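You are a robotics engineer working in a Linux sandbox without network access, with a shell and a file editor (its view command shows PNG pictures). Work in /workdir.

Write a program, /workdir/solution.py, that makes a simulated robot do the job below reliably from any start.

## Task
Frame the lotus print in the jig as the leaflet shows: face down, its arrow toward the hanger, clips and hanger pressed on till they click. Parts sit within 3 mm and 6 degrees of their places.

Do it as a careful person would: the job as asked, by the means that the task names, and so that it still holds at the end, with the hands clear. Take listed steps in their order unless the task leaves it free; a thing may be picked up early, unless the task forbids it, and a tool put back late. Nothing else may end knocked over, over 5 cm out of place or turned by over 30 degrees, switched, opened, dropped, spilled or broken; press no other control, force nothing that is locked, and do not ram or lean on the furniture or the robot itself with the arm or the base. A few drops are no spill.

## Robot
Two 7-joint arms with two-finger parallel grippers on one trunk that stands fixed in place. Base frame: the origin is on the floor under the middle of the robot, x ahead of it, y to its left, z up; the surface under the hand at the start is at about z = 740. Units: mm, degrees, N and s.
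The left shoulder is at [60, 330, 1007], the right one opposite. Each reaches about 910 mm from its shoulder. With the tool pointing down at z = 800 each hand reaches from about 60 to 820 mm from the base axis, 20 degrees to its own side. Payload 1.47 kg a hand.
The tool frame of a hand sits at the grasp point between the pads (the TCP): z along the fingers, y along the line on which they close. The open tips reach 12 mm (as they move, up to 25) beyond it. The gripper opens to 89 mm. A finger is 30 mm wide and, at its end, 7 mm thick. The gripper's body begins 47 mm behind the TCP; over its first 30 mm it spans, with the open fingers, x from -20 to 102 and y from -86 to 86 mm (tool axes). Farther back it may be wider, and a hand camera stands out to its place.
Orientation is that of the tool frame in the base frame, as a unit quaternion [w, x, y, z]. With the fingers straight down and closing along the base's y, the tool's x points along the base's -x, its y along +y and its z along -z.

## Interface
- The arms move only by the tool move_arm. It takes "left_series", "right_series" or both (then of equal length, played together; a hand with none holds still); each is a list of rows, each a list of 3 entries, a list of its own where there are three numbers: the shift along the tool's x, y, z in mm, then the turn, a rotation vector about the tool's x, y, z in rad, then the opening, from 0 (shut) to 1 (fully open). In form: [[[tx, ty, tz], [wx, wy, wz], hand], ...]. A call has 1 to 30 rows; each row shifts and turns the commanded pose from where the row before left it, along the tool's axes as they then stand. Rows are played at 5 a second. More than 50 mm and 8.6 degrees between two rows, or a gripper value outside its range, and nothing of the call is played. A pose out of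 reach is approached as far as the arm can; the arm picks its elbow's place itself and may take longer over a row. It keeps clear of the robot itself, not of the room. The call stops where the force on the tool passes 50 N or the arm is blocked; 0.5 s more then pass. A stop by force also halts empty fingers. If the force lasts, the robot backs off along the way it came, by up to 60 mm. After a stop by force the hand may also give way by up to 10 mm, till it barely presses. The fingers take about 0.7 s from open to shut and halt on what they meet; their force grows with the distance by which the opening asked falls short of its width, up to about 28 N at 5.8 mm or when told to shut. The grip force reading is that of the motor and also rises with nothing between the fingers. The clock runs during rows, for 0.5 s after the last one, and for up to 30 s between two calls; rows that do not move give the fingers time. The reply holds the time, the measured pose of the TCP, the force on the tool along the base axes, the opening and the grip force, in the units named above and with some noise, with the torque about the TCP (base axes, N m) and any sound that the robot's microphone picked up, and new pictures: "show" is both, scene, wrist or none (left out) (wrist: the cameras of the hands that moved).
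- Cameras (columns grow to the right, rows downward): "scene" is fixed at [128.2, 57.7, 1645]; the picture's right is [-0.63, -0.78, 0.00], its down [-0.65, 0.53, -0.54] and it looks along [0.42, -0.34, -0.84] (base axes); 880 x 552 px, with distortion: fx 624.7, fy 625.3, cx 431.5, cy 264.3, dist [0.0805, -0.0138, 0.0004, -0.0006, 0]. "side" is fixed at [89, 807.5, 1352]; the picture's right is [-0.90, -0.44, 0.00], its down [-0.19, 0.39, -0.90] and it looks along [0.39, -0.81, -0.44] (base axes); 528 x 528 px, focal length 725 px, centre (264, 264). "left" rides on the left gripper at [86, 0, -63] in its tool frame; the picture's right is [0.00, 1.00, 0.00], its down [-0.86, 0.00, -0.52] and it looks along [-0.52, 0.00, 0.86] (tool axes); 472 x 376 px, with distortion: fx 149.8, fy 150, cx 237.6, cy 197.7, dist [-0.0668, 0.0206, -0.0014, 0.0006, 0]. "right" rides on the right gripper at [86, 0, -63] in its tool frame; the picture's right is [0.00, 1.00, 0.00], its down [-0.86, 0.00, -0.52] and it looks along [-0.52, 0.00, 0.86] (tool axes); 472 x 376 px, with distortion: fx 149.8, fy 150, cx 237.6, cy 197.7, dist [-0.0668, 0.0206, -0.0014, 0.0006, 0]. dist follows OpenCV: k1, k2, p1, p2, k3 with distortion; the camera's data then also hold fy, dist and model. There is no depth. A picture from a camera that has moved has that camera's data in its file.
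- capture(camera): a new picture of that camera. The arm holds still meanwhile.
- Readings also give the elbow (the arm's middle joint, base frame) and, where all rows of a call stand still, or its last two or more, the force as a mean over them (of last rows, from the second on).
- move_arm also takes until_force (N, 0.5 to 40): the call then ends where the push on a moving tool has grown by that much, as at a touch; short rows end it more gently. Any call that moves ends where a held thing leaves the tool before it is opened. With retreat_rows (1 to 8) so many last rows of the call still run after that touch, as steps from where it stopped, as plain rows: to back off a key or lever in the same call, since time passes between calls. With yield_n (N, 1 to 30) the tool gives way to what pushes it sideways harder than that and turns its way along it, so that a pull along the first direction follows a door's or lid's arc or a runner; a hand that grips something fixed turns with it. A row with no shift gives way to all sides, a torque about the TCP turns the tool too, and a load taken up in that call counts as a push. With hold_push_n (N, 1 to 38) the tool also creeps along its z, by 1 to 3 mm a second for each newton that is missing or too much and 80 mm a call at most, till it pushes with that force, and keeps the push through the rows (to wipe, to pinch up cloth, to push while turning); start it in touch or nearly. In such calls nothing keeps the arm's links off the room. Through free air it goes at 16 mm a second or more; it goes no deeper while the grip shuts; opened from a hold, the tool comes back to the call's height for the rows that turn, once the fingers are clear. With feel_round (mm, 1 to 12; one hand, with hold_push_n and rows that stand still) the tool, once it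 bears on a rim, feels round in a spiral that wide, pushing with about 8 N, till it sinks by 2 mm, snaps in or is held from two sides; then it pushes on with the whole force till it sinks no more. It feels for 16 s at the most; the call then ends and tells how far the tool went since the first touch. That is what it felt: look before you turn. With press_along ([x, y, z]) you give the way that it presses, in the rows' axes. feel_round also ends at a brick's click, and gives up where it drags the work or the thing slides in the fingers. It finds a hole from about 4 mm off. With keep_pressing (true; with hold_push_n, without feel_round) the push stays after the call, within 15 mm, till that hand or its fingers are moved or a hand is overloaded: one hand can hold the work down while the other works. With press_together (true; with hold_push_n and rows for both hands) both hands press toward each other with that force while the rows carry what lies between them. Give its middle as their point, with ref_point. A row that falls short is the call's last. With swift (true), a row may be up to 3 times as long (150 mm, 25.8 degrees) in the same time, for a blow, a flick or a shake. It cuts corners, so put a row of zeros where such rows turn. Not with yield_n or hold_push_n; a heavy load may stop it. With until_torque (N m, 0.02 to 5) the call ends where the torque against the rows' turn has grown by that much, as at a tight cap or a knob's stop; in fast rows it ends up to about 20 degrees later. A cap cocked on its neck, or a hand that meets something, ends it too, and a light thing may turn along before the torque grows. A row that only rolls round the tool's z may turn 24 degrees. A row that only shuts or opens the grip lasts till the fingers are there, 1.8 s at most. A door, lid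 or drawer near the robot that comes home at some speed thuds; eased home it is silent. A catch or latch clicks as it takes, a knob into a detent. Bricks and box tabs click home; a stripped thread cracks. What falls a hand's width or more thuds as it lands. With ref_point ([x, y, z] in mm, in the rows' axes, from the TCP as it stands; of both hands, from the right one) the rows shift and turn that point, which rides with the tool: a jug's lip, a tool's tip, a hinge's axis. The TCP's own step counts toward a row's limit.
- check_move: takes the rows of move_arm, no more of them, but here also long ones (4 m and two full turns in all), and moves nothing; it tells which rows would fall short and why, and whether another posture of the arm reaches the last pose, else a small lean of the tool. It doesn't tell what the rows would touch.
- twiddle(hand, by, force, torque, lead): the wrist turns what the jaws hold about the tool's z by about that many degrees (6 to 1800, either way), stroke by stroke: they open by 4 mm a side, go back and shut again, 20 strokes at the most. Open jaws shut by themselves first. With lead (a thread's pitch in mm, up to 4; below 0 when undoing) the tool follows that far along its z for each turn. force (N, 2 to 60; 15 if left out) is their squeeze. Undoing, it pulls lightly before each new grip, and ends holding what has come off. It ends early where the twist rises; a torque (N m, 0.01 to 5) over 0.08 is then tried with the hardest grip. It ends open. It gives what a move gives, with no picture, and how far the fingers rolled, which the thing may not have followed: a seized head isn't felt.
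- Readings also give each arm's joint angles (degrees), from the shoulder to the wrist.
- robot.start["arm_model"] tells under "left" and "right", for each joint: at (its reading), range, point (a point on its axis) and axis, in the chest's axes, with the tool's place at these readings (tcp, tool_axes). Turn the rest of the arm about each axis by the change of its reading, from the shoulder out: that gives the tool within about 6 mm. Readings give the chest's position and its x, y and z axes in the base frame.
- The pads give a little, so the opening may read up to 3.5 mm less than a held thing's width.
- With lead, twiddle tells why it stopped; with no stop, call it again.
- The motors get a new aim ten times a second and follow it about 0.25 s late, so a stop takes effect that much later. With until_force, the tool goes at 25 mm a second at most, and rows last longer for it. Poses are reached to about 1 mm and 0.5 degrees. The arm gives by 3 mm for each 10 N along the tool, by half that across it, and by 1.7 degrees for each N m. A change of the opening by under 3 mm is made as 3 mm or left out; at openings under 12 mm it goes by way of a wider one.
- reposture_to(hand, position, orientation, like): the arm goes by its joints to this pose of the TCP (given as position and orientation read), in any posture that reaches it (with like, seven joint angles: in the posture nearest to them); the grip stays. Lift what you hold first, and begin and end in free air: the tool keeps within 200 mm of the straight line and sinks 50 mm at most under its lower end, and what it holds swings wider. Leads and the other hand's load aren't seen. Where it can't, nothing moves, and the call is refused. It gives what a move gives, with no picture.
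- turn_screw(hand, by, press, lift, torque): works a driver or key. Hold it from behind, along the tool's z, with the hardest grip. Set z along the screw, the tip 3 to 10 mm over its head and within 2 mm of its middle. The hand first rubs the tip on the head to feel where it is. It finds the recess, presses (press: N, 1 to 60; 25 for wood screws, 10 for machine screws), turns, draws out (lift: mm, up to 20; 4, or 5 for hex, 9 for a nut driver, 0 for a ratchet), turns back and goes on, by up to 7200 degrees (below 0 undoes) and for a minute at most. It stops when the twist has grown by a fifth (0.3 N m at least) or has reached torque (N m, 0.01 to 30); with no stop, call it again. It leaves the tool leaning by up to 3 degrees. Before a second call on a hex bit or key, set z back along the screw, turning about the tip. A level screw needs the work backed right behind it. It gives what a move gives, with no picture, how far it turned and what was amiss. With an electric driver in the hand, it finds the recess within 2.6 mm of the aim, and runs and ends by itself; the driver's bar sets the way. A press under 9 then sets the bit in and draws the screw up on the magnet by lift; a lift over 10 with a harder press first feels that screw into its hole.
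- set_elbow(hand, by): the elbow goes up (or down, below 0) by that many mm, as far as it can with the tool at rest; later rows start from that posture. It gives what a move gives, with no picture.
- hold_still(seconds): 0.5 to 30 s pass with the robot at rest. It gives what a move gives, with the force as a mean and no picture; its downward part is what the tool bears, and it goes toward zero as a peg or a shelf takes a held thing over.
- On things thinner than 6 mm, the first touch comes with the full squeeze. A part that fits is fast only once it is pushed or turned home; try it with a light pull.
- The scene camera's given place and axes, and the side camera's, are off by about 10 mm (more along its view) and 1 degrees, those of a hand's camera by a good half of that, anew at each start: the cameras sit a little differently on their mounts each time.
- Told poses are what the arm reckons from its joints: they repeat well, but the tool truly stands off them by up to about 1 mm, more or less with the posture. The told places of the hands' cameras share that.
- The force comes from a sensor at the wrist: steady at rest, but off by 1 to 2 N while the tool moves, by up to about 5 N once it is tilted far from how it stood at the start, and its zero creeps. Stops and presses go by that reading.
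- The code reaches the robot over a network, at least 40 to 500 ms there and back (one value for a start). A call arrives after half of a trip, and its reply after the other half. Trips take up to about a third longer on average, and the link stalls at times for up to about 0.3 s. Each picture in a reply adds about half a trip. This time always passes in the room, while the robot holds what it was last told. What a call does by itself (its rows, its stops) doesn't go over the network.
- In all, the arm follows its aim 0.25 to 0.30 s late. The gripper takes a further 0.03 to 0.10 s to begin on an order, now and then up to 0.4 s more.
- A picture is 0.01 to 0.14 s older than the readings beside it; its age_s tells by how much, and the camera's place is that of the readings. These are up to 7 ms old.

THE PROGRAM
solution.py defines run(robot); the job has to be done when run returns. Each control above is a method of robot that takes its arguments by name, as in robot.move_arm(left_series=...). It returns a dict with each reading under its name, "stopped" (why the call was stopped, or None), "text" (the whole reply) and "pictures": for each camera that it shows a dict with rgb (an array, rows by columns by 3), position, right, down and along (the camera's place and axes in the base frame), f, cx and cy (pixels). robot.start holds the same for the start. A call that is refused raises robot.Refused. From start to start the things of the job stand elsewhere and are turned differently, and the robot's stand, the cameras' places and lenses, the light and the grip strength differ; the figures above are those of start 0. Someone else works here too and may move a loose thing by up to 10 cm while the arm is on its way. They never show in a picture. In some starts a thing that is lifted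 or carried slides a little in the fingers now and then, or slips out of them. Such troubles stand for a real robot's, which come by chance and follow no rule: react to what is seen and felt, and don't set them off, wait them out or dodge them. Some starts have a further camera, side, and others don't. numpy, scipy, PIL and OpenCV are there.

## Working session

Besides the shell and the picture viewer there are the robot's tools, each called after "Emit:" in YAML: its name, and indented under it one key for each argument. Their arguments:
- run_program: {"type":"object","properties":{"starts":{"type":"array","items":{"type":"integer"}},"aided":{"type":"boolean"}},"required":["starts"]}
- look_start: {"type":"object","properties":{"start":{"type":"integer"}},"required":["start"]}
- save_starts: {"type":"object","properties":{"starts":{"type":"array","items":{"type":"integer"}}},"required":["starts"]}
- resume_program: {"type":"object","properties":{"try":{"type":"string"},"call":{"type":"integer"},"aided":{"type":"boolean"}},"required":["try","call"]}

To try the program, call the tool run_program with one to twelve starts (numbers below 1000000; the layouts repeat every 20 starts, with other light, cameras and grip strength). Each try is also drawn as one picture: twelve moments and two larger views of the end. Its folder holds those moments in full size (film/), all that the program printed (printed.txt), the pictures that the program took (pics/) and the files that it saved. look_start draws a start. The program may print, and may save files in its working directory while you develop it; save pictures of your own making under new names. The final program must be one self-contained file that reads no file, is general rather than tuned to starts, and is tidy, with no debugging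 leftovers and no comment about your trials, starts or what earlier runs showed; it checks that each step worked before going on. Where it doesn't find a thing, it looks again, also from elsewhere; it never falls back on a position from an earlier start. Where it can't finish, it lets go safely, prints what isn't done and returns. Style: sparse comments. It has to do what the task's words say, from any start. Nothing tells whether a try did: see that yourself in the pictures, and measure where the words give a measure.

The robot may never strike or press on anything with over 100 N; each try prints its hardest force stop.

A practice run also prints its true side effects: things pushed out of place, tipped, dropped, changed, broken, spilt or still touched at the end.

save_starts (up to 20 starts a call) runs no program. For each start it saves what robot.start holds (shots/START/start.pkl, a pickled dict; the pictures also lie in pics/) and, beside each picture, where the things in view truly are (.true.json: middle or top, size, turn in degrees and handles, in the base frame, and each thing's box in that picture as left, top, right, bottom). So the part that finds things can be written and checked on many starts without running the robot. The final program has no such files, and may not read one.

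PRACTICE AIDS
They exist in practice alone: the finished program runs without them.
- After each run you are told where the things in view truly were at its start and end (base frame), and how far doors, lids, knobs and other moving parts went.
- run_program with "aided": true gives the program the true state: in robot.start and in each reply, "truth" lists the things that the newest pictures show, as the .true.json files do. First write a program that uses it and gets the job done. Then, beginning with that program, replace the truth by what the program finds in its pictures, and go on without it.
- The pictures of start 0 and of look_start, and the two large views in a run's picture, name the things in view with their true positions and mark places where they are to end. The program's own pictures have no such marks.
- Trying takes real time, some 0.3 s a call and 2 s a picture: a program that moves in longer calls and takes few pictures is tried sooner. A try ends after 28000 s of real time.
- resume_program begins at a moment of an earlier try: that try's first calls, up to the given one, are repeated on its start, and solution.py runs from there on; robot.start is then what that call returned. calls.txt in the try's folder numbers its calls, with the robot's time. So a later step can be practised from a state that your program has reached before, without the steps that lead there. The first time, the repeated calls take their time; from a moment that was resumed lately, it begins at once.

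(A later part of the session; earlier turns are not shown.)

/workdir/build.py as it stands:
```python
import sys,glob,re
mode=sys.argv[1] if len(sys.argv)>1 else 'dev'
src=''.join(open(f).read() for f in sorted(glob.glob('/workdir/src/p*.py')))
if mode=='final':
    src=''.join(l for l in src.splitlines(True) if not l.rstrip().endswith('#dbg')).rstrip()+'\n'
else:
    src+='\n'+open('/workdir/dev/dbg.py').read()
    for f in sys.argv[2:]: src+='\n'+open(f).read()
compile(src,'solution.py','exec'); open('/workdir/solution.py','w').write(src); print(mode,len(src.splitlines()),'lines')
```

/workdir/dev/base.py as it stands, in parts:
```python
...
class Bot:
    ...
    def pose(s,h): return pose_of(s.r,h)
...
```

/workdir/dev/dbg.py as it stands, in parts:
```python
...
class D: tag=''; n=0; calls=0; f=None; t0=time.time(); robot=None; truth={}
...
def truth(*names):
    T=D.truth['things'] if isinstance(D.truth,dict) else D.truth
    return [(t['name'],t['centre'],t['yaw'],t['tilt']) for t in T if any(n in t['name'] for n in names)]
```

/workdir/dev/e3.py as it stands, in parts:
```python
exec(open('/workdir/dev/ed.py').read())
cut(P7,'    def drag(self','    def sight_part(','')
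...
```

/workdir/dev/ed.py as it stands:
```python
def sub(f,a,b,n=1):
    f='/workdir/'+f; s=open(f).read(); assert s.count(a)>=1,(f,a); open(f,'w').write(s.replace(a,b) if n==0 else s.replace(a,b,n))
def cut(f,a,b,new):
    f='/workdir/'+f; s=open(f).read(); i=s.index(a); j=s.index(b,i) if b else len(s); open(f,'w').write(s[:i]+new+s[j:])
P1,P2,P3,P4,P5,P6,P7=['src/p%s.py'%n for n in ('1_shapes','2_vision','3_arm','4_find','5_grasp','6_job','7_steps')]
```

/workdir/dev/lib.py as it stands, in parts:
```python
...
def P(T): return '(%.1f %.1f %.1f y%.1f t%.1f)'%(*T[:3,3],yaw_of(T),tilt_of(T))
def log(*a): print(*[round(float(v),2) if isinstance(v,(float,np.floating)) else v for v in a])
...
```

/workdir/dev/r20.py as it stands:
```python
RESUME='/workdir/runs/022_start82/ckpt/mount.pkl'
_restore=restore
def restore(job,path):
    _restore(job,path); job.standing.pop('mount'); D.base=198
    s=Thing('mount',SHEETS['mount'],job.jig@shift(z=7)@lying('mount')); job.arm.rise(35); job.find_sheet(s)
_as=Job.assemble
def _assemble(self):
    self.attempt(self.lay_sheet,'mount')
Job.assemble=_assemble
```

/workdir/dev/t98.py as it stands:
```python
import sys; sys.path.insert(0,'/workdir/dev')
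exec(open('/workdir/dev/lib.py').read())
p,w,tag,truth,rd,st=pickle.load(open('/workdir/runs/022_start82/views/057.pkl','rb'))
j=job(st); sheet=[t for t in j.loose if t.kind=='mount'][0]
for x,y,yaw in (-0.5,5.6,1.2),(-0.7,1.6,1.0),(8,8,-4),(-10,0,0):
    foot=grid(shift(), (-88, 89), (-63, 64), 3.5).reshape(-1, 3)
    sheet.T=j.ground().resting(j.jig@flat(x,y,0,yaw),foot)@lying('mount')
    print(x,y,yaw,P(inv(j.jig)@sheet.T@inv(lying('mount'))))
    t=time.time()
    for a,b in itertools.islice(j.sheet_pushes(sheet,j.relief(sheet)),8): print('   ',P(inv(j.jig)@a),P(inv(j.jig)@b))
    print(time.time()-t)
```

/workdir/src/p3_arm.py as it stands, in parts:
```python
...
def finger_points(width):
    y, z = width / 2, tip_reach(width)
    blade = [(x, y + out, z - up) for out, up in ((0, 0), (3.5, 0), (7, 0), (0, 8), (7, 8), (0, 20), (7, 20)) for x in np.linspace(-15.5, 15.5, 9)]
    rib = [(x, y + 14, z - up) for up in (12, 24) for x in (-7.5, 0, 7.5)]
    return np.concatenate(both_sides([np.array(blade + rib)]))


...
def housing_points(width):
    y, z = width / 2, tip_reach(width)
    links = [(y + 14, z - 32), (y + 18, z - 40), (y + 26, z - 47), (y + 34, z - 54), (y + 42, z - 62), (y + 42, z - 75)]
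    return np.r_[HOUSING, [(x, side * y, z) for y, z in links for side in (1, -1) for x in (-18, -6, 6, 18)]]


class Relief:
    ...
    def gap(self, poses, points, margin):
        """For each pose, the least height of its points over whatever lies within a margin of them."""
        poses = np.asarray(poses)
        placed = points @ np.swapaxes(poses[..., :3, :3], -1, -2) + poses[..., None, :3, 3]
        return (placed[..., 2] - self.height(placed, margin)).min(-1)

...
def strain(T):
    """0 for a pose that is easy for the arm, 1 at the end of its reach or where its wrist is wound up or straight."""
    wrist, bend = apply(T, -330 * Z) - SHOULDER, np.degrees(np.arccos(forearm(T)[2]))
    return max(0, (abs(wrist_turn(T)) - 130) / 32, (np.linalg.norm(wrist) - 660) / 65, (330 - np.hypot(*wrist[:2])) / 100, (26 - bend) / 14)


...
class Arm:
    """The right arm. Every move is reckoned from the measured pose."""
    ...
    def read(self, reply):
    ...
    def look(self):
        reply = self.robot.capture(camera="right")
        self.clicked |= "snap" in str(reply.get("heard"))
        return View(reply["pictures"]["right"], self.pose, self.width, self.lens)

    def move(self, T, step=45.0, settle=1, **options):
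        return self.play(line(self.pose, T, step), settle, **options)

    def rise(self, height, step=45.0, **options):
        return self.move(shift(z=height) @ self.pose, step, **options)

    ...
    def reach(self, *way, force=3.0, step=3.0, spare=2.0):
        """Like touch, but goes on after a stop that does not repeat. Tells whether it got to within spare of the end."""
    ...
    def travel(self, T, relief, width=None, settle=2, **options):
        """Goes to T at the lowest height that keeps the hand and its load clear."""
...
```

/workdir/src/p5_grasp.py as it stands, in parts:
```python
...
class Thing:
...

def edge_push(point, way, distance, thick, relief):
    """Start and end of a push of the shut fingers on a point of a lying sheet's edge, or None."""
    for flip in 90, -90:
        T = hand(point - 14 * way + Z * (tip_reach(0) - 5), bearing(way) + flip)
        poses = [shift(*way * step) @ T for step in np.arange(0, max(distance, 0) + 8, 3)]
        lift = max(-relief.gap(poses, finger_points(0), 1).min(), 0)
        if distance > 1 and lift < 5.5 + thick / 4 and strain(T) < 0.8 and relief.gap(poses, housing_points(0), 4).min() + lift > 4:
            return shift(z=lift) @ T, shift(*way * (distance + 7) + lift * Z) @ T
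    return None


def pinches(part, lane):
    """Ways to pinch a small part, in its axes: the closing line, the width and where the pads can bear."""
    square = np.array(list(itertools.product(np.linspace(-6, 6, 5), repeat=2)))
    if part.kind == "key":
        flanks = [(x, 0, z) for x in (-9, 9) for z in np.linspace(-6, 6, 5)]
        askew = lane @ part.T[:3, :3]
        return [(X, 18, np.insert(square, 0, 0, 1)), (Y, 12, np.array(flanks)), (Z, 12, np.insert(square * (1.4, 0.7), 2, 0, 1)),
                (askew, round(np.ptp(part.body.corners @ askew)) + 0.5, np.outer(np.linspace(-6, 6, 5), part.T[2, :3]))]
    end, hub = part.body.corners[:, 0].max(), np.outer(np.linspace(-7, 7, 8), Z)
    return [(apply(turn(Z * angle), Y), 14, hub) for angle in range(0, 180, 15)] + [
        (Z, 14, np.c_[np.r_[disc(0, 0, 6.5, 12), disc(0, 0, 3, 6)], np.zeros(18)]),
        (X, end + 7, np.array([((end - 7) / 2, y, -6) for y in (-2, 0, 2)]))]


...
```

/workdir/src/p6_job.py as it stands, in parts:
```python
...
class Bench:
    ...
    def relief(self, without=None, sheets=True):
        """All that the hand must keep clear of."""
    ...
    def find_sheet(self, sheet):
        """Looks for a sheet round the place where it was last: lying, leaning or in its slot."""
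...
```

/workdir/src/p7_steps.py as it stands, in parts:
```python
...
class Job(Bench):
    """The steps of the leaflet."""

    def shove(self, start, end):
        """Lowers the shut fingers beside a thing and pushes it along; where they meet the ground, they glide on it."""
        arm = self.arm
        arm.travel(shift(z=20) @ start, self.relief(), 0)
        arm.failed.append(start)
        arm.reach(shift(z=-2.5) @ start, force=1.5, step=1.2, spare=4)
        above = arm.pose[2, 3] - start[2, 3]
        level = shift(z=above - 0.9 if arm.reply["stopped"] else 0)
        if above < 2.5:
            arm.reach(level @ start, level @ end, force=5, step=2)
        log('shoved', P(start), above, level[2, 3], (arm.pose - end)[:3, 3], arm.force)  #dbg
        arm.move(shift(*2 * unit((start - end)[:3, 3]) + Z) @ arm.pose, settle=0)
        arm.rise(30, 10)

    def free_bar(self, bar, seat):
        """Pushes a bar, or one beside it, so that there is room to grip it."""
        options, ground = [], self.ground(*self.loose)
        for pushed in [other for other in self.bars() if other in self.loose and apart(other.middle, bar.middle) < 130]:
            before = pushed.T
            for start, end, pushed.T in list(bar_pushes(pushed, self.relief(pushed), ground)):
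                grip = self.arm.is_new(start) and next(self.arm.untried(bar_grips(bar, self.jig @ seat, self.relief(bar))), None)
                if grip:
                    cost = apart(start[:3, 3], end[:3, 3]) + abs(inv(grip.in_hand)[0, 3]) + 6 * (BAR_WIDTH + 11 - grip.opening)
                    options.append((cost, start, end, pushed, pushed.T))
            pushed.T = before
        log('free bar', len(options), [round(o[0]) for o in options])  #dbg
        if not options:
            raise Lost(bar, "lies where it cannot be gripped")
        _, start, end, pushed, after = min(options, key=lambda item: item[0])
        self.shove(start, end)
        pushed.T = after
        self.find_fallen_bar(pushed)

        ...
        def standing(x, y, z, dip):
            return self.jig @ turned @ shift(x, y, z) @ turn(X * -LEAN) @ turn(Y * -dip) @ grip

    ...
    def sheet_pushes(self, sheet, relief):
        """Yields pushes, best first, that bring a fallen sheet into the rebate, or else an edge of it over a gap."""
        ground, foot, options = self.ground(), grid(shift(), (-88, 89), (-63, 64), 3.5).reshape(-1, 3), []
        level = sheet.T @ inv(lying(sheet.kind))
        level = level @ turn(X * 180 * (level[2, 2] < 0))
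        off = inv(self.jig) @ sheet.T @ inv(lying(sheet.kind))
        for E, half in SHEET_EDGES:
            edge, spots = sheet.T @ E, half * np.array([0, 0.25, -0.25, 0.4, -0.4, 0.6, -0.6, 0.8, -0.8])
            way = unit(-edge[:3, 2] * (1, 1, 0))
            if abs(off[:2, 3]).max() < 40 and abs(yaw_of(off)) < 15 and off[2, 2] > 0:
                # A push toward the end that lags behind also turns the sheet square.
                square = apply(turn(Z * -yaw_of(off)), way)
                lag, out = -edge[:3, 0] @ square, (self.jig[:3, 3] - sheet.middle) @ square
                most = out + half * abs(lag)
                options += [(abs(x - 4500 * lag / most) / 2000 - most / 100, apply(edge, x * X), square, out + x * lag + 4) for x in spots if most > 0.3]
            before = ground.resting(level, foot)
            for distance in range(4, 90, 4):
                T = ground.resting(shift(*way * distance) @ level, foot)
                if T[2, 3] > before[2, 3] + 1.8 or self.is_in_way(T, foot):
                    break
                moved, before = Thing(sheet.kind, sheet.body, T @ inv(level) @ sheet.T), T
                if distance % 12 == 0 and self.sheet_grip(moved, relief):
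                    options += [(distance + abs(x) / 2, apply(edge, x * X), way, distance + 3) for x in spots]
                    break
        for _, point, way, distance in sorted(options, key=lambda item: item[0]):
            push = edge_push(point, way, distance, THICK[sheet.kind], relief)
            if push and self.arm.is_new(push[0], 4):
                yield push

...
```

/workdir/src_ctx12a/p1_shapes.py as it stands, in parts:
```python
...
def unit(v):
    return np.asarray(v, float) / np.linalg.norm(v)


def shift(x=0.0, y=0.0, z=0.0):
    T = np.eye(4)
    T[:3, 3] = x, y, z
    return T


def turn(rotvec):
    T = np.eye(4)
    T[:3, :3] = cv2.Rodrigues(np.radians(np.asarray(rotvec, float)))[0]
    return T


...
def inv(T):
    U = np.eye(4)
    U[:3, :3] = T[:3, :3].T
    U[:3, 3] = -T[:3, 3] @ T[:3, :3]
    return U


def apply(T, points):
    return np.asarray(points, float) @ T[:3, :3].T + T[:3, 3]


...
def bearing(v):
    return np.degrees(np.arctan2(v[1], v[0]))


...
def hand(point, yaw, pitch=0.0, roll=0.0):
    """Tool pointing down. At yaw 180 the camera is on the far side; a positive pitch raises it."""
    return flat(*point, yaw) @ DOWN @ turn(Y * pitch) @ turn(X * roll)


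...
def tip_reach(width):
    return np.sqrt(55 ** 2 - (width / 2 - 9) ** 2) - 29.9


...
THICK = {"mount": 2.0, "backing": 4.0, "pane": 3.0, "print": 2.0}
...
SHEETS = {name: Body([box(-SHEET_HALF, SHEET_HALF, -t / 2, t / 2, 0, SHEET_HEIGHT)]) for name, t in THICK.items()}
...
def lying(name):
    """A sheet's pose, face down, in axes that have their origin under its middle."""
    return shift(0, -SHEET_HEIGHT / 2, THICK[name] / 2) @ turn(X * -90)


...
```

```bash
cd /workdir && grep -E "shoved|sheet found" runs/023_start82/log.txt | cut -c1-150; grep -E "^[0-9]+ move" runs/023_start82/moves.txt | sed -n 5,24p | cut -c1-130; ls runs/023_start82/views | tail -3
```

```text
[c4 p3] sheet found mount (-0.6 5.7 13.0 y1.2 t4.0) (-59.8 126.9 13.5 y1.3 t86.0) 0
[c8 p3] shoved (628.7 -206.4 792.6 y0.0 t180.0) -0.32 -1.22 [0.29 7.28 0.38] [-0.9 -1.7  3.2]
[c13 p6] sheet found mount (-1.0 7.3 13.3 y1.0 t4.1) (-60.1 128.4 13.8 y1.2 t85.9) 0
[c17 p6] shoved (606.4 -205.4 792.6 y0.1 t180.0) -0.22 -1.12 [ 0.15 13.81 -0.42] [ 0.  -0.5  0. ]
[c22 p9] sheet found mount (-0.7 7.1 13.3 y1.1 t4.0) (-60.0 128.4 13.8 y1.2 t86.0) 0
[c26 p9] shoved (584.2 -205.9 792.6 y0.1 t180.0) -0.51 -1.41 [ 0.24 12.09 -0.51] [-0.4 -1.6  2.5]
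[c31 p12] sheet found mount (-0.8 7.1 13.3 y1.1 t4.1) (-60.1 128.3 13.7 y1.2 t85.9) 0
[c35 p12] shoved (677.6 -204.2 792.6 y0.0 t180.0) -0.42 -1.32 [1.01 3.2  1.58] [0.3 0.1 1.9]
[c40 p15] sheet found mount (-0.3 3.1 13.4 y0.8 t3.5) (-59.6 124.1 14.5 y1.0 t86.6) 0
[c45 p15] shoved (607.4 -209.6 792.6 y0.0 t180.0) -0.31 -1.21 [0.67 2.43 1.59] [ 0.  -0.6  1.8]
[c50 p18] sheet found mount (-0.2 2.0 13.4 y0.7 t3.3) (-59.7 123.0 14.7 y0.9 t86.7) 0
[c55 p18] shoved (629.7 -210.4 792.6 y0.1 t180.0) -0.41 -1.31 [-0.34  6.04 -0.51] [ 0.4 -0.8  0.3]
[c60 p21] sheet found mount (-0.3 1.2 13.4 y0.5 t3.4) (-60.1 122.3 14.7 y0.6 t86.7) 0
[c64 p24] sheet found mount (-0.3 1.2 13.4 y0.5 t3.4) (-60.2 122.3 14.7 y0.6 t86.6) 0
[c68 p24] shoved (504.9 -251.6 792.9 y-89.9 t180.0) -0.75 -1.65 [-9.25 -0.13 -0.65] [-0.3 -0.6  0.2]
[c73 p27] sheet found mount (-0.3 1.0 13.3 y0.5 t3.3) (-60.0 122.3 14.6 y0.7 t86.7) 0
[c77 p27] shoved (504.9 -239.0 792.9 y-90.0 t180.0) -0.65 -1.55 [-11.36  -0.01  -0.55] [-1.2 -1.1  1.3]
[c82 p30] sheet found mount (-0.5 1.1 13.5 y0.5 t3.3) (-60.2 122.2 14.8 y0.7 t86.8) 0
[c86 p30] shoved (585.3 -211.7 792.6 y0.1 t180.0) -0.41 -1.31 [-0.58  7.93 -0.21] [ 0.2 -0.5 -0.3]
[c91 p33] sheet found mount (-0.4 1.0 13.3 y0.5 t3.3) (-60.1 122.3 14.6 y0.7 t86.7) 0
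[c96 p33] shoved (678.7 -210.7 792.6 y0.1 t180.0) -0.31 -1.21 [0.68 3.18 0.79] [-0.2  1.   4.9]
[c101 p36] sheet found mount (-0.3 0.8 13.4 y0.5 t3.4) (-60.1 121.8 14.7 y0.6 t86.7) 0
[c105 p36] shoved (536.5 -212.6 792.6 y0.1 t180.0) -0.51 -1.41 [-0.46  8.35 -0.41] [-1.  -1.9  2.7]
[c110 p39] sheet found mount (-0.6 0.8 13.5 y0.5 t3.4) (-60.2 121.8 14.8 y0.6 t86.7) 0
[c114 p42] sheet found mount (-0.4 0.7 13.4 y0.4 t3.4) (-60.2 121.7 14.6 y0.6 t86.7) 0
[c118 p45] sheet found mount (-0.5 0.7 13.4 y0.4 t3.4) (-60.3 121.9 14.6 y0.6 t86.7) 0
[c122 p48] sheet found mount (-0.4 0.8 13.2 y0.4 t3.4) (-60.2 121.9 14.4 y0.6 t86.6) 0
[c126 p51] sheet found mount (-0.4 0.8 13.6 y0.5 t3.4) (-60.2 121.9 14.8 y0.6 t86.6) 0
[c130 p51] shoved (505.1 -264.6 792.9 y-90.0 t180.0) -0.56 -1.46 [-9.04 -0.07 -0.56] [-0.2 -0.3 -0.2]
[c135 p54] sheet found mount (-0.4 0.7 13.3 y0.5 t3.4) (-60.1 121.8 14.5 y0.6 t86.7) 0
[c139 p57] sheet found mount (-0.4 0.6 13.4 y0.5 t3.4) (-60.3 121.7 14.7 y0.6 t86.6) 0
5 move_arm 4 {'swift': True} t 507.2 [629.4, -206.0, 812.6] w 0.0 19.0 F [0.2, -0.3, -0.1] M [0.05, 0.03, 0.01] J [  9  32   4 100
6 move_arm 20 {'until_force': 1.5} t 511.9 [628.6, -206.3, 792.3] w 0.0 18.7 F [0.1, -0.4, -0.1] M [0.06, -0.02, 0.01] J [  9  34 
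7 move_arm 11 {'until_force': 5} t 514.1 [629.5, -214.3, 792.1] w 0.0 19.0 F [0.3, -1.7, 1.8] M [0.05, 0.02, 0.03] J [  9  34   3 
8 move_arm 6 {'until_force': 5} t 515.8 [629.0, -216.2, 793.0] w 0.0 19.0 F [-0.9, -1.7, 3.2] M [0.02, -0.04, -0.01] J [  9  33   
9 move_arm 1 {} t 516.8 [628.9, -213.1, 793.0] w 0.0 19.1 F [0.5, -0.9, 1.4] M [-0.02, -0.04, 0.01] J [  9  33   3 101  -3  46  13
10 move_arm 4 {} t 518.5 [628.9, -213.1, 822.0] w 0.0 18.7 F [0.0, -0.5, -0.1] M [0.08, -0.02, 0.01] J [  9  30   3 100  -3  49  1
11 move_arm 5 {'show': 'wrist', 'swift': True} t 520.4 [588.1, -398.4, 940.2] w 88.9 0.1 F [0.2, -0.4, 0.1] M [0.07, 0.02, 0.02] J
12 move_arm 4 {'show': 'wrist', 'swift': True} t 522.3 [583.7, -297.6, 941.2] w 88.9 0.1 F [-0.1, -0.6, 0.0] M [0.09, -0.02, 0.03]
13 move_arm 4 {'show': 'wrist', 'swift': True} t 524.1 [586.7, -200.1, 939.8] w 88.9 0.0 F [-0.2, -0.4, 0.1] M [0.07, -0.04, 0.02]
14 move_arm 4 {'swift': True} t 530.8 [606.3, -205.7, 812.6] w 0.0 19.8 F [-0.2, -0.2, -0.4] M [0.03, -0.03, 0.01] J [ 12  28   1 
15 move_arm 20 {'until_force': 1.5} t 535.5 [606.5, -205.8, 792.4] w 0.0 19.5 F [-0.1, -0.8, 0.2] M [0.12, -0.01, 0.01] J [ 12  30
16 move_arm 12 {'until_force': 5} t 537.5 [606.3, -209.2, 792.2] w 0.0 18.8 F [0.2, -0.6, -0.4] M [0.08, 0.02, 0.02] J [ 11  30   
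17 move_arm 9 {'until_force': 5} t 538.9 [606.6, -209.9, 792.2] w 0.0 19.7 F [0.0, -0.5, 0.0] M [0.08, -0.01, 0.01] J [ 11  30   1
18 move_arm 1 {} t 539.9 [606.4, -207.4, 792.1] w 0.0 18.9 F [0.2, -0.8, 0.0] M [0.11, 0.03, 0.01] J [ 12  30   1 107  -1  43  13]
19 move_arm 5 {} t 541.8 [606.2, -207.2, 822.1] w 0.0 20.1 F [-0.1, -0.4, -0.2] M [0.07, -0.02, 0.01] J [ 11  27   1 106  -1  47  
20 move_arm 5 {'show': 'wrist', 'swift': True} t 543.7 [586.0, -392.3, 940.7] w 88.9 0.1 F [0.3, -0.5, -0.2] M [0.07, 0.03, 0.02] 
21 move_arm 4 {'show': 'wrist', 'swift': True} t 545.5 [584.2, -292.6, 940.8] w 88.9 0.1 F [-0.3, -0.6, 0.3] M [0.08, -0.04, 0.03]
22 move_arm 4 {'show': 'wrist', 'swift': True} t 547.4 [585.9, -194.3, 940.9] w 88.9 0.1 F [0.0, -0.3, 0.1] M [0.05, -0.01, 0.02] 
23 move_arm 4 {'swift': True} t 554.3 [584.1, -206.6, 811.8] w 0.0 19.5 F [-0.1, -0.4, -0.3] M [0.06, -0.02, 0.01] J [ 14  25  -1 
24 move_arm 20 {'until_force': 1.5} t 559.1 [584.0, -206.6, 792.1] w 0.0 19.1 F [0.2, -0.3, -0.2] M [0.05, 0.0, 0.02] J [ 14  27  
055.pkl
056.pkl
057.pkl
```

```bash
cd /workdir && cat > /tmp/e4.py <<'EOF'
exec(open('/workdir/dev/ed.py').read())
cut(P7,'    def shove(self, start, end)','    def free_bar(','''    def shove(self, start, end, width=0):
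        """Lowers the fingers beside a thing, to the ground at most, and pushes it along."""
        arm = self.arm
        arm.travel(shift(z=20) @ start, self.relief(), width)
        arm.failed.append(start)
        arm.reach(shift(z=-2.5) @ start, force=1.5, step=1.2, spare=4)
        above = arm.pose[2, 3] - start[2, 3]
        level = shift(z=above + 0.2 if arm.reply["stopped"] else 0)
        if above < 2.5:
            arm.reach(level @ start, level @ end, force=4, step=2)
        log('shoved', P(start), above, level[2, 3], (arm.pose - end)[:3, 3], arm.force)  #dbg
        arm.move(shift(*2 * unit((start - end)[:3, 3]) + Z) @ arm.pose, settle=0)
        arm.rise(30, 10)

''')
cut(P5,'def edge_push(','def pinches(','''def edge_push(sheet, point, way, distance, relief, width=70):
    """Start, end and opening for a push of one pad on a point of a lying sheet's edge, with the other finger above the sheet; or None."""
    slope = np.degrees(np.arctan2(*(sheet.middle - point) @ np.c_[Z, way]))
    for flip in 90, -90:
        T = turn(np.cross(way, Z) * (5 + max(slope, 0))) @ hand((0, 0, 0), bearing(way) + flip)
        tip = min(apply(T, [(0, side * width / 2, tip_reach(width)) for side in (1, -1)]), key=lambda tip: tip[2])
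        T = shift(*point - 6 * way - THICK[sheet.kind] * Z - tip) @ T
        poses = [shift(*way * step) @ T for step in np.arange(0, max(distance, 0) + 7, 3)]
        lift = max(-relief.gap(poses, finger_points(width), 1).min() - 0.6, 0)
        if distance > 1 and lift < 0.5 + 1.25 * THICK[sheet.kind] and strain(T) < 0.8 and relief.gap(poses, housing_points(width), 4).min() + lift > 4:
            return shift(z=lift) @ T, shift(*way * (distance + 6) + lift * Z) @ T, width
    return None


''')
sub(P7,"edge_push(point, way, distance, THICK[sheet.kind], relief)","edge_push(sheet, point, way, distance, relief)")
sub(P7,"out + x * lag + 4)","out + x * lag + 3)")
EOF
python3 /tmp/e4.py; sed -i 's/for a,b in itertools/for a,b,_ in itertools/' dev/t98.py; python3 dev/t98.py | head -24; python3 build.py dev dev/r20.py
```

```text
-0.5 5.6 1.2 (-0.5 5.6 13.1 y1.2 t4.4)
    (20.4 42.1 38.0 y-0.1 t175.0) (20.4 27.0 38.0 y-0.1 t175.0)
    (-1.8 41.6 38.3 y-0.1 t175.0) (-1.8 27.1 38.3 y-0.1 t175.0)
    (-24.0 41.1 38.7 y-0.1 t175.0) (-24.0 27.1 38.7 y-0.1 t175.0)
    (69.3 43.1 37.7 y-0.1 t175.0) (69.3 27.0 37.7 y-0.1 t175.0)
    (-72.9 40.1 39.5 y-0.1 t175.0) (-72.9 27.1 39.5 y-0.1 t175.0)
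    (-63.1 54.3 38.8 y-90.0 t175.0) (-52.6 54.3 38.8 y-90.0 t175.0)
    (-62.9 41.6 37.9 y-90.0 t175.0) (-52.6 41.6 37.9 y-90.0 t175.0)
    (-62.6 28.9 37.9 y-90.0 t175.0) (-52.6 28.9 37.9 y-90.0 t175.0)
0.7216603755950928
-0.7 1.6 1.0 (-0.7 1.6 13.3 y1.0 t4.3)
    (20.4 38.0 38.0 y-0.1 t175.0) (20.4 27.0 38.0 y-0.1 t175.0)
    (-1.8 37.6 38.4 y-0.1 t175.0) (-1.8 27.1 38.4 y-0.1 t175.0)
    (-62.9 37.9 38.4 y-90.0 t175.0) (-52.6 37.9 38.4 y-90.0 t175.0)
    (-63.1 50.6 39.3 y-90.0 t175.0) (-52.6 50.6 39.3 y-90.0 t175.0)
    (69.3 38.9 37.7 y-0.1 t175.0) (69.3 27.0 37.7 y-0.1 t175.0)
    (-62.7 25.2 37.9 y-90.0 t175.0) (-52.6 25.2 37.9 y-90.0 t175.0)
    (-24.0 37.2 38.9 y-0.1 t175.0) (-24.0 27.1 38.9 y-0.1 t175.0)
    (-62.6 15.7 37.9 y-90.0 t175.0) (-52.6 15.7 37.9 y-90.0 t175.0)
1.059203863143921
8 8 -4 (8.0 8.0 16.2 y-4.0 t0.1)
    (-9.7 45.7 37.7 y0.0 t175.0) (-9.7 27.1 37.7 y0.0 t175.0)
    (-23.0 46.6 37.7 y0.0 t175.0) (-23.0 27.1 37.7 y0.0 t175.0)
    (12.4 44.1 37.7 y0.0 t175.0) (12.4 27.1 37.7 y0.0 t175.0)
dev 2454 lines
```

Emit:
resume_program:
  try: "022_start82"
  call: 198

```text
start 82: the program ran to its end; ended at 649 s after 52 calls; force stops 0; side effects: none; picture: runs/024_start82/film.png
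truly, at the start (base frame, mm): green framing jig middle [608.0, -290.0, 750.0], turned -90.0 degrees; long frame bar middle [664.0, 97.0, 756.0], turned -9.0 degrees; pinned short frame bar middle [639.0, 31.0, 756.0], turned 172.0 degrees; long frame bar middle [643.0, -34.0, 756.0], turned -9.0 degrees; plain short frame bar middle [633.0, -99.0, 754.0], turned -9.0 degrees; clear pane middle [668.0, -596.0, 812.0], turned 90.0 degrees; cream window mount middle [668.0, -476.0, 811.0], turned 90.0 degrees; lotus print middle [668.0, -656.0, 811.0], turned 90.0 degrees; brown backing board middle [668.0, -535.0, 811.0], turned 176.0 degrees; red dovetail key middle [538.0, -612.0, 754.0], turned -108.0 degrees; red dovetail key middle [489.0, -607.0, 754.0], turned -28.0 degrees; red dovetail key middle [451.0, -516.0, 754.0], turned -161.0 degrees; red dovetail key middle [512.0, -472.0, 754.0], turned -91.0 degrees; black frame clip middle [552.0, -445.0, 755.0], turned 67.0 degrees; black frame clip middle [529.0, -512.0, 755.0], turned -90.0 degrees; black frame clip middle [441.0, -649.0, 747.0], turned -172.0 degrees
truly, at the end (base frame, mm): green framing jig middle [608.0, -290.0, 750.0], turned -90.0 degrees; long frame bar middle [608.0, -215.0, 762.0], turned -180.0 degrees; pinned short frame bar middle [709.0, -290.0, 762.0], turned 90.0 degrees; long frame bar middle [608.0, -366.0, 762.0], turned 0.0 degrees; plain short frame bar middle [506.0, -291.0, 760.0], turned -90.0 degrees; clear pane middle [607.0, -292.0, 757.0], turned -90.0 degrees; cream window mount middle [609.0, -290.0, 760.0], turned -90.0 degrees; lotus print middle [668.0, -656.0, 811.0], turned 90.0 degrees; brown backing board middle [756.0, -534.0, 811.0], turned -179.0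 degrees; red dovetail key middle [503.0, -369.0, 762.0], turned 137.0 degrees; red dovetail key middle [712.0, -369.0, 762.0], turned 46.0 degrees; red dovetail key middle [712.0, -211.0, 762.0], turned -45.0 degrees; red dovetail key middle [504.0, -212.0, 762.0], turned 42.0 degrees; black frame clip middle [552.0, -444.0, 755.0], turned 67.0 degrees; black frame clip middle [529.0, -512.0, 755.0], turned -90.0 degrees; black frame clip middle [441.0, -649.0, 747.0], turned -172.0 degrees
Not done: the print is not in place; the backing is not in place; the near right clip is not in place; the near left clip is not in place; the far right clip is not in place; the far left clip is not in place; the hanger is not in place
```

```bash
cd /workdir && grep -E "shoved|sheet found|heights" runs/024_start82/log.txt | cut -c1-150; grep -E "^[0-9]+ move" runs/024_start82/moves.txt | sed -n 5,20p | cut -c1-130
```

```text
[c4 p3] sheet found mount (-0.6 5.8 12.9 y1.2 t4.1) (-59.8 126.9 13.3 y1.3 t85.9) 0
[c8 p3] shoved (628.7 -247.7 790.2 y0.1 t175.0) -0.07 0.13 [1.2  1.79 1.73] [ 0.  -0.1  0.8]
[c13 p6] sheet found mount (-0.6 2.5 13.4 y0.9 t3.5) (-59.9 123.7 14.5 y1.0 t86.5) 0
[c16 p6] shoved (607.0 -251.2 789.9 y0.1 t175.0) 0.08 0.28 [-0.32  1.07  1.18] [0.  0.9 3. ]
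[c21 p9] sheet found mount (-0.8 2.1 13.7 y0.9 t3.4) (-60.1 123.1 14.9 y1.0 t86.6) 0
[c24 p9] shoved (545.6 -251.3 790.0 y-89.9 t175.0) -0.35 -0.15 [-0.64  0.22  0.45] [-0.3 -0.8  0.9]
[c29 p12] sheet found mount (-0.1 1.8 13.4 y0.6 t3.3) (-59.9 122.8 14.8 y0.8 t86.7) 0
[c32 p12] shoved (629.8 -251.9 789.9 y0.0 t175.0) 0.18 0.38 [-0.23  0.33  1.28] [0.4 0.8 2.5]
[c37 p15] sheet found mount (-0.1 1.0 13.4 y0.5 t3.3) (-60.0 122.1 14.8 y0.7 t86.7) 0
[c40 p15] shoved (546.1 -239.2 790.0 y-89.9 t175.0) -0.35 -0.15 [-0.71 -0.83  0.25] [-0.1 -0.1 -0.3]
[c45 p18] sheet found mount (-0.0 -0.8 8.9 y-0.0 t0.2) (-60.5 120.4 14.1 y0.1 t90.2) 0
[c50 p19] sheet heights mount [-0.4  -0.32] 0.77 False
5 move_arm 4 {'swift': True} t 508.0 [628.0, -248.2, 809.4] w 69.7 0.1 F [0.3, -0.9, -0.2] M [0.13, 0.04, 0.0] J [  8  31   1 101 
6 move_arm 20 {'until_force': 1.5} t 512.7 [628.8, -247.5, 790.1] w 69.7 0.0 F [0.0, -0.5, 0.3] M [0.07, -0.02, 0.01] J [  9  33  
7 move_arm 10 {'until_force': 4} t 515.6 [629.1, -260.4, 791.9] w 69.7 0.4 F [-0.4, -1.2, 0.4] M [0.2, -0.1, 0.02] J [  7  33   1 
8 move_arm 3 {'until_force': 4} t 517.2 [629.9, -261.0, 791.9] w 69.9 0.5 F [0.0, -0.1, 0.8] M [0.06, -0.02, 0.01] J [  8  33   1 
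9 move_arm 1 {} t 518.3 [630.0, -259.6, 791.9] w 69.7 0.0 F [-0.1, -0.5, 0.1] M [0.06, -0.01, 0.02] J [  8  33   1 102  -8  46  14
10 move_arm 5 {} t 520.1 [630.2, -259.0, 822.4] w 69.7 0.1 F [-0.2, -0.4, -0.4] M [0.06, -0.03, 0.01] J [  8  30   1 101  -7  50  
11 move_arm 5 {'show': 'wrist', 'swift': True} t 522.0 [588.0, -402.0, 940.5] w 88.9 0.1 F [0.0, -0.4, 0.1] M [0.07, 0.01, 0.02] J
12 move_arm 4 {'show': 'wrist', 'swift': True} t 523.9 [584.8, -302.0, 940.6] w 88.9 0.0 F [-0.1, -0.5, -0.3] M [0.09, -0.02, 0.03
13 move_arm 4 {'show': 'wrist', 'swift': True} t 525.8 [587.8, -203.5, 940.8] w 88.9 0.0 F [0.2, -0.6, 0.0] M [0.09, 0.02, 0.04] J
14 move_arm 4 {'swift': True} t 533.3 [607.1, -251.6, 809.7] w 69.7 0.0 F [-0.2, -0.2, 0.0] M [0.04, -0.04, 0.01] J [ 10  28  -1 1
15 move_arm 20 {'until_force': 1.5} t 537.8 [607.6, -251.2, 790.0] w 69.7 0.1 F [0.1, -0.4, 0.1] M [0.06, -0.01, 0.01] J [ 10  30 
16 move_arm 8 {'until_force': 4} t 540.3 [606.7, -261.6, 791.1] w 70.5 2.0 F [0.0, 0.9, 3.0] M [0.24, 0.07, 0.0] J [ 10  29  -1 10
17 move_arm 1 {} t 541.4 [606.3, -261.5, 791.5] w 69.7 0.2 F [0.9, -0.6, 1.2] M [0.08, 0.0, -0.02] J [ 10  29  -1 109  -6  43  13]
18 move_arm 4 {} t 543.0 [606.8, -261.1, 821.1] w 69.7 0.0 F [0.0, -0.2, -0.1] M [0.03, 0.0, 0.01] J [ 10  26  -1 108  -6  47  13]
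19 move_arm 5 {'show': 'wrist', 'swift': True} t 544.9 [587.2, -402.8, 941.4] w 88.9 0.1 F [0.5, -0.4, 0.1] M [0.07, 0.07, 0.02] J
20 move_arm 4 {'show': 'wrist', 'swift': True} t 546.8 [584.0, -304.4, 939.1] w 88.9 0.0 F [-0.2, -0.4, 0.2] M [0.07, -0.03, 0.03]
```

```bash
cd /workdir && cat > dev/r21.py <<'EOF'
RESUME='/workdir/runs/022_start82/ckpt/mount.pkl'
_restore=restore
def restore(job,path):
    _restore(job,path); job.standing.pop('mount'); D.base=198
    s=Thing('mount',SHEETS['mount'],job.jig@shift(z=7)@lying('mount')); job.arm.rise(35); job.find_sheet(s)
    arm=job.arm
    start,end,w=next(job.sheet_pushes(s,job.relief(s)))
    arm.travel(shift(z=20) @ start, job.relief(), w)
    arm.reach(shift(z=-2.5) @ start, force=1.5, step=1.2, spare=4)
    base=shift(z=arm.pose[2,3]-start[2,3]+0.2)@start
    way=unit((end-start)[:3,3]); z=arm.force
    for k in np.arange(1.5,19,1.5):
        arm.move(shift(*way*k)@base); arm.look()
        log('step',k,(arm.pose-base)[:3,3],arm.force-z,arm.width,arm.reply['right_moment'],truth('mount','jig'))
        if np.linalg.norm(arm.force-z)>8: break
    arm.rise(30)
Job.assemble=lambda self:0
EOF
python3 build.py dev dev/r21.py
```

```text
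dev 2462 lines
```

Emit:
resume_program:
  try: "022_start82"
  call: 198
  aided: true

```text
start 82: the program ran to its end; ended at 539 s after 33 calls; force stops 0; side effects: none; picture: runs/025_start82/film.png
truly, at the start (base frame, mm): green framing jig middle [608.0, -290.0, 750.0], turned -90.0 degrees; long frame bar middle [664.0, 97.0, 756.0], turned -9.0 degrees; pinned short frame bar middle [639.0, 31.0, 756.0], turned 172.0 degrees; long frame bar middle [643.0, -34.0, 756.0], turned -9.0 degrees; plain short frame bar middle [633.0, -99.0, 754.0], turned -9.0 degrees; clear pane middle [668.0, -596.0, 812.0], turned 90.0 degrees; cream window mount middle [668.0, -476.0, 811.0], turned 90.0 degrees; lotus print middle [668.0, -656.0, 811.0], turned 90.0 degrees; brown backing board middle [668.0, -535.0, 811.0], turned 176.0 degrees; red dovetail key middle [538.0, -612.0, 754.0], turned -108.0 degrees; red dovetail key middle [489.0, -607.0, 754.0], turned -28.0 degrees; red dovetail key middle [451.0, -516.0, 754.0], turned -161.0 degrees; red dovetail key middle [512.0, -472.0, 754.0], turned -91.0 degrees; black frame clip middle [552.0, -445.0, 755.0], turned 67.0 degrees; black frame clip middle [529.0, -512.0, 755.0], turned -90.0 degrees; black frame clip middle [441.0, -649.0, 747.0], turned -172.0 degrees
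truly, at the end (base frame, mm): green framing jig middle [608.0, -290.0, 750.0], turned -90.0 degrees; long frame bar middle [608.0, -215.0, 762.0], turned -180.0 degrees; pinned short frame bar middle [709.0, -290.0, 762.0], turned 90.0 degrees; long frame bar middle [608.0, -366.0, 762.0], turned 0.0 degrees; plain short frame bar middle [506.0, -291.0, 760.0], turned -90.0 degrees; clear pane middle [607.0, -292.0, 757.0], turned -90.0 degrees; cream window mount middle [608.0, -290.0, 760.0], turned -90.0 degrees; lotus print middle [668.0, -656.0, 811.0], turned 90.0 degrees; brown backing board middle [756.0, -534.0, 811.0], turned -179.0 degrees; red dovetail key middle [503.0, -369.0, 762.0], turned 138.0 degrees; red dovetail key middle [712.0, -369.0, 762.0], turned 46.0 degrees; red dovetail key middle [712.0, -211.0, 762.0], turned -45.0 degrees; red dovetail key middle [504.0, -212.0, 762.0], turned 42.0 degrees; black frame clip middle [552.0, -444.0, 755.0], turned 67.0 degrees; black frame clip middle [529.0, -512.0, 755.0], turned -90.0 degrees; black frame clip middle [441.0, -649.0, 747.0], turned -172.0 degrees
Not done: the mount is not in place; the print is not in place; the backing is not in place; the near right clip is not in place; the near left clip is not in place; the far right clip is not in place; the far left clip is not in place; the hanger is not in place
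```

```bash
cd /workdir && grep -E "step|sheet found" runs/025_start82/log.txt | cut -c1-250
```

```text
[c4 p3] sheet found mount (-0.7 5.7 13.0 y1.1 t4.1) (-59.9 126.9 13.4 y1.3 t85.9) 0
[c8 p4] step 1.5 [-0.26 -2.21 -0.4 ] [ 0.   0.3 -0.1] 69.7 [0.03, 0.01, 0.01] [('green framing jig', [608.0, -290.0, 750.0], -90.0, 0), ('cream window mount', [608.0, -284.0, 765.0], -89.0, 4)]
[c10 p5] step 3.0 [-0.06 -2.71 -0.3 ] [ 0.4  0.1 -0.4] 69.7 [0.07, 0.07, 0.0] [('green framing jig', [608.0, -290.0, 750.0], -90.0, 0), ('cream window mount', [608.0, -284.0, 765.0], -89.0, 4)]
[c12 p6] step 4.5 [ 0.34 -5.21  0.8 ] [ 0.1  0.2 -0.2] 69.7 [0.05, 0.03, 0.01] [('green framing jig', [608.0, -290.0, 750.0], -90.0, 0), ('cream window mount', [608.0, -284.0, 765.0], -89.0, 4)]
[c14 p7] step 6.0 [ 0.24 -4.81 -0.3 ] [ 0.1  0.2 -0.2] 69.7 [0.06, 0.0, 0.0] [('green framing jig', [608.0, -290.0, 750.0], -90.0, 0), ('cream window mount', [608.0, -284.0, 765.0], -89.0, 4)]
[c16 p8] step 7.5 [-0.26 -7.81 -0.3 ] [-0.1  0.  -0.5] 69.7 [0.08, 0.0, 0.0] [('green framing jig', [608.0, -290.0, 750.0], -90.0, 0), ('cream window mount', [608.0, -286.0, 765.0], -89.0, 4)]
[c18 p9] step 9.0 [ 0.34 -8.71  0.1 ] [-0.2  0.1 -0.1] 69.7 [0.08, -0.02, 0.01] [('green framing jig', [608.0, -290.0, 750.0], -90.0, 0), ('cream window mount', [608.0, -287.0, 765.0], -89.0, 4)]
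[c20 p10] step 10.5 [ -0.06 -11.31   0.6 ] [0.  0.6 0.9] 69.9 [0.08, 0.02, 0.01] [('green framing jig', [608.0, -290.0, 750.0], -90.0, 0), ('cream window mount', [607.0, -288.0, 765.0], -90.0, 4)]
[c22 p11] step 12.0 [  0.04 -11.31   0.5 ] [-0.6  0.1  2.5] 69.9 [0.11, -0.03, 0.02] [('green framing jig', [608.0, -290.0, 750.0], -90.0, 0), ('cream window mount', [607.0, -288.0, 764.0], -90.0, 4)]
[c24 p12] step 13.5 [  0.34 -12.01   0.5 ] [-0.2  1.6  2.4] 70.5 [0.17, 0.07, 0.0] [('green framing jig', [608.0, -290.0, 750.0], -90.0, 0), ('cream window mount', [607.0, -289.0, 764.0], -90.0, 4)]
[c26 p13] step 15.0 [ -0.56 -16.11  -0.6 ] [-0.4  1.2  2.5] 70.5 [0.17, -0.01, 0.04] [('green framing jig', [608.0, -290.0, 750.0], -90.0, 0), ('cream window mount', [608.0, -290.0, 760.0], -90.0, 0)]
[c28 p14] step 16.5 [ -0.46 -16.11  -0.6 ] [-1.6  1.   3.1] 70.5 [0.18, -0.01, 0.07] [('green framing jig', [608.0, -290.0, 750.0], -90.0, 0), ('cream window mount', [608.0, -290.0, 760.0], -90.0, 0)]
[c30 p15] step 18.0 [  0.34 -19.31  -0.6 ] [-0.1  0.1 -0.4] 69.7 [0.06, 0.0, 0.01] [('green framing jig', [608.0, -290.0, 750.0], -90.0, 0), ('cream window mount', [608.0, -290.0, 760.0], -90.0, 0)]
```

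```bash
cd /workdir && python3 - <<'EOF'
exec(open('/workdir/dev/ed.py').read())
sub(P7,"arm.reach(level @ start, level @ end, force=4, step=2)","arm.reach(level @ start, level @ end, force=6, step=2)")
sub(P7,"out + x * lag + 3)","out + x * lag + 4)")
sub(P7,"above + 0.2 if","above + 0.3 if")
EOF
cat > dev/mis.py <<'EOF'
import inspect as _insp
_jaws=Arm.jaws; _rng=[]
def _jaws2(self,width,**o):
    if width==14 and _insp.stack(0)[1].function=='lower_sheet':
        if not _rng: _rng.append(np.random.default_rng(int(abs(self.pose[:3,3]).sum()*100)))
        r=_rng[0]
        if r.random()<0.6:
            d=np.r_[r.uniform(-7,10),r.uniform(-12,6),0]; yaw=r.uniform(-3,3); c=shift(*D.job.jig[:3,3])
            self.rise(10,5); self.move(shift(*d)@c@turn(Z*yaw)@inv(c)@self.pose,5); log('MISPLACED',d,yaw)
    return _jaws(self,width,**o)
Arm.jaws=_jaws2
EOF
python3 build.py dev dev/mis.py
```

```text
dev 2456 lines
```

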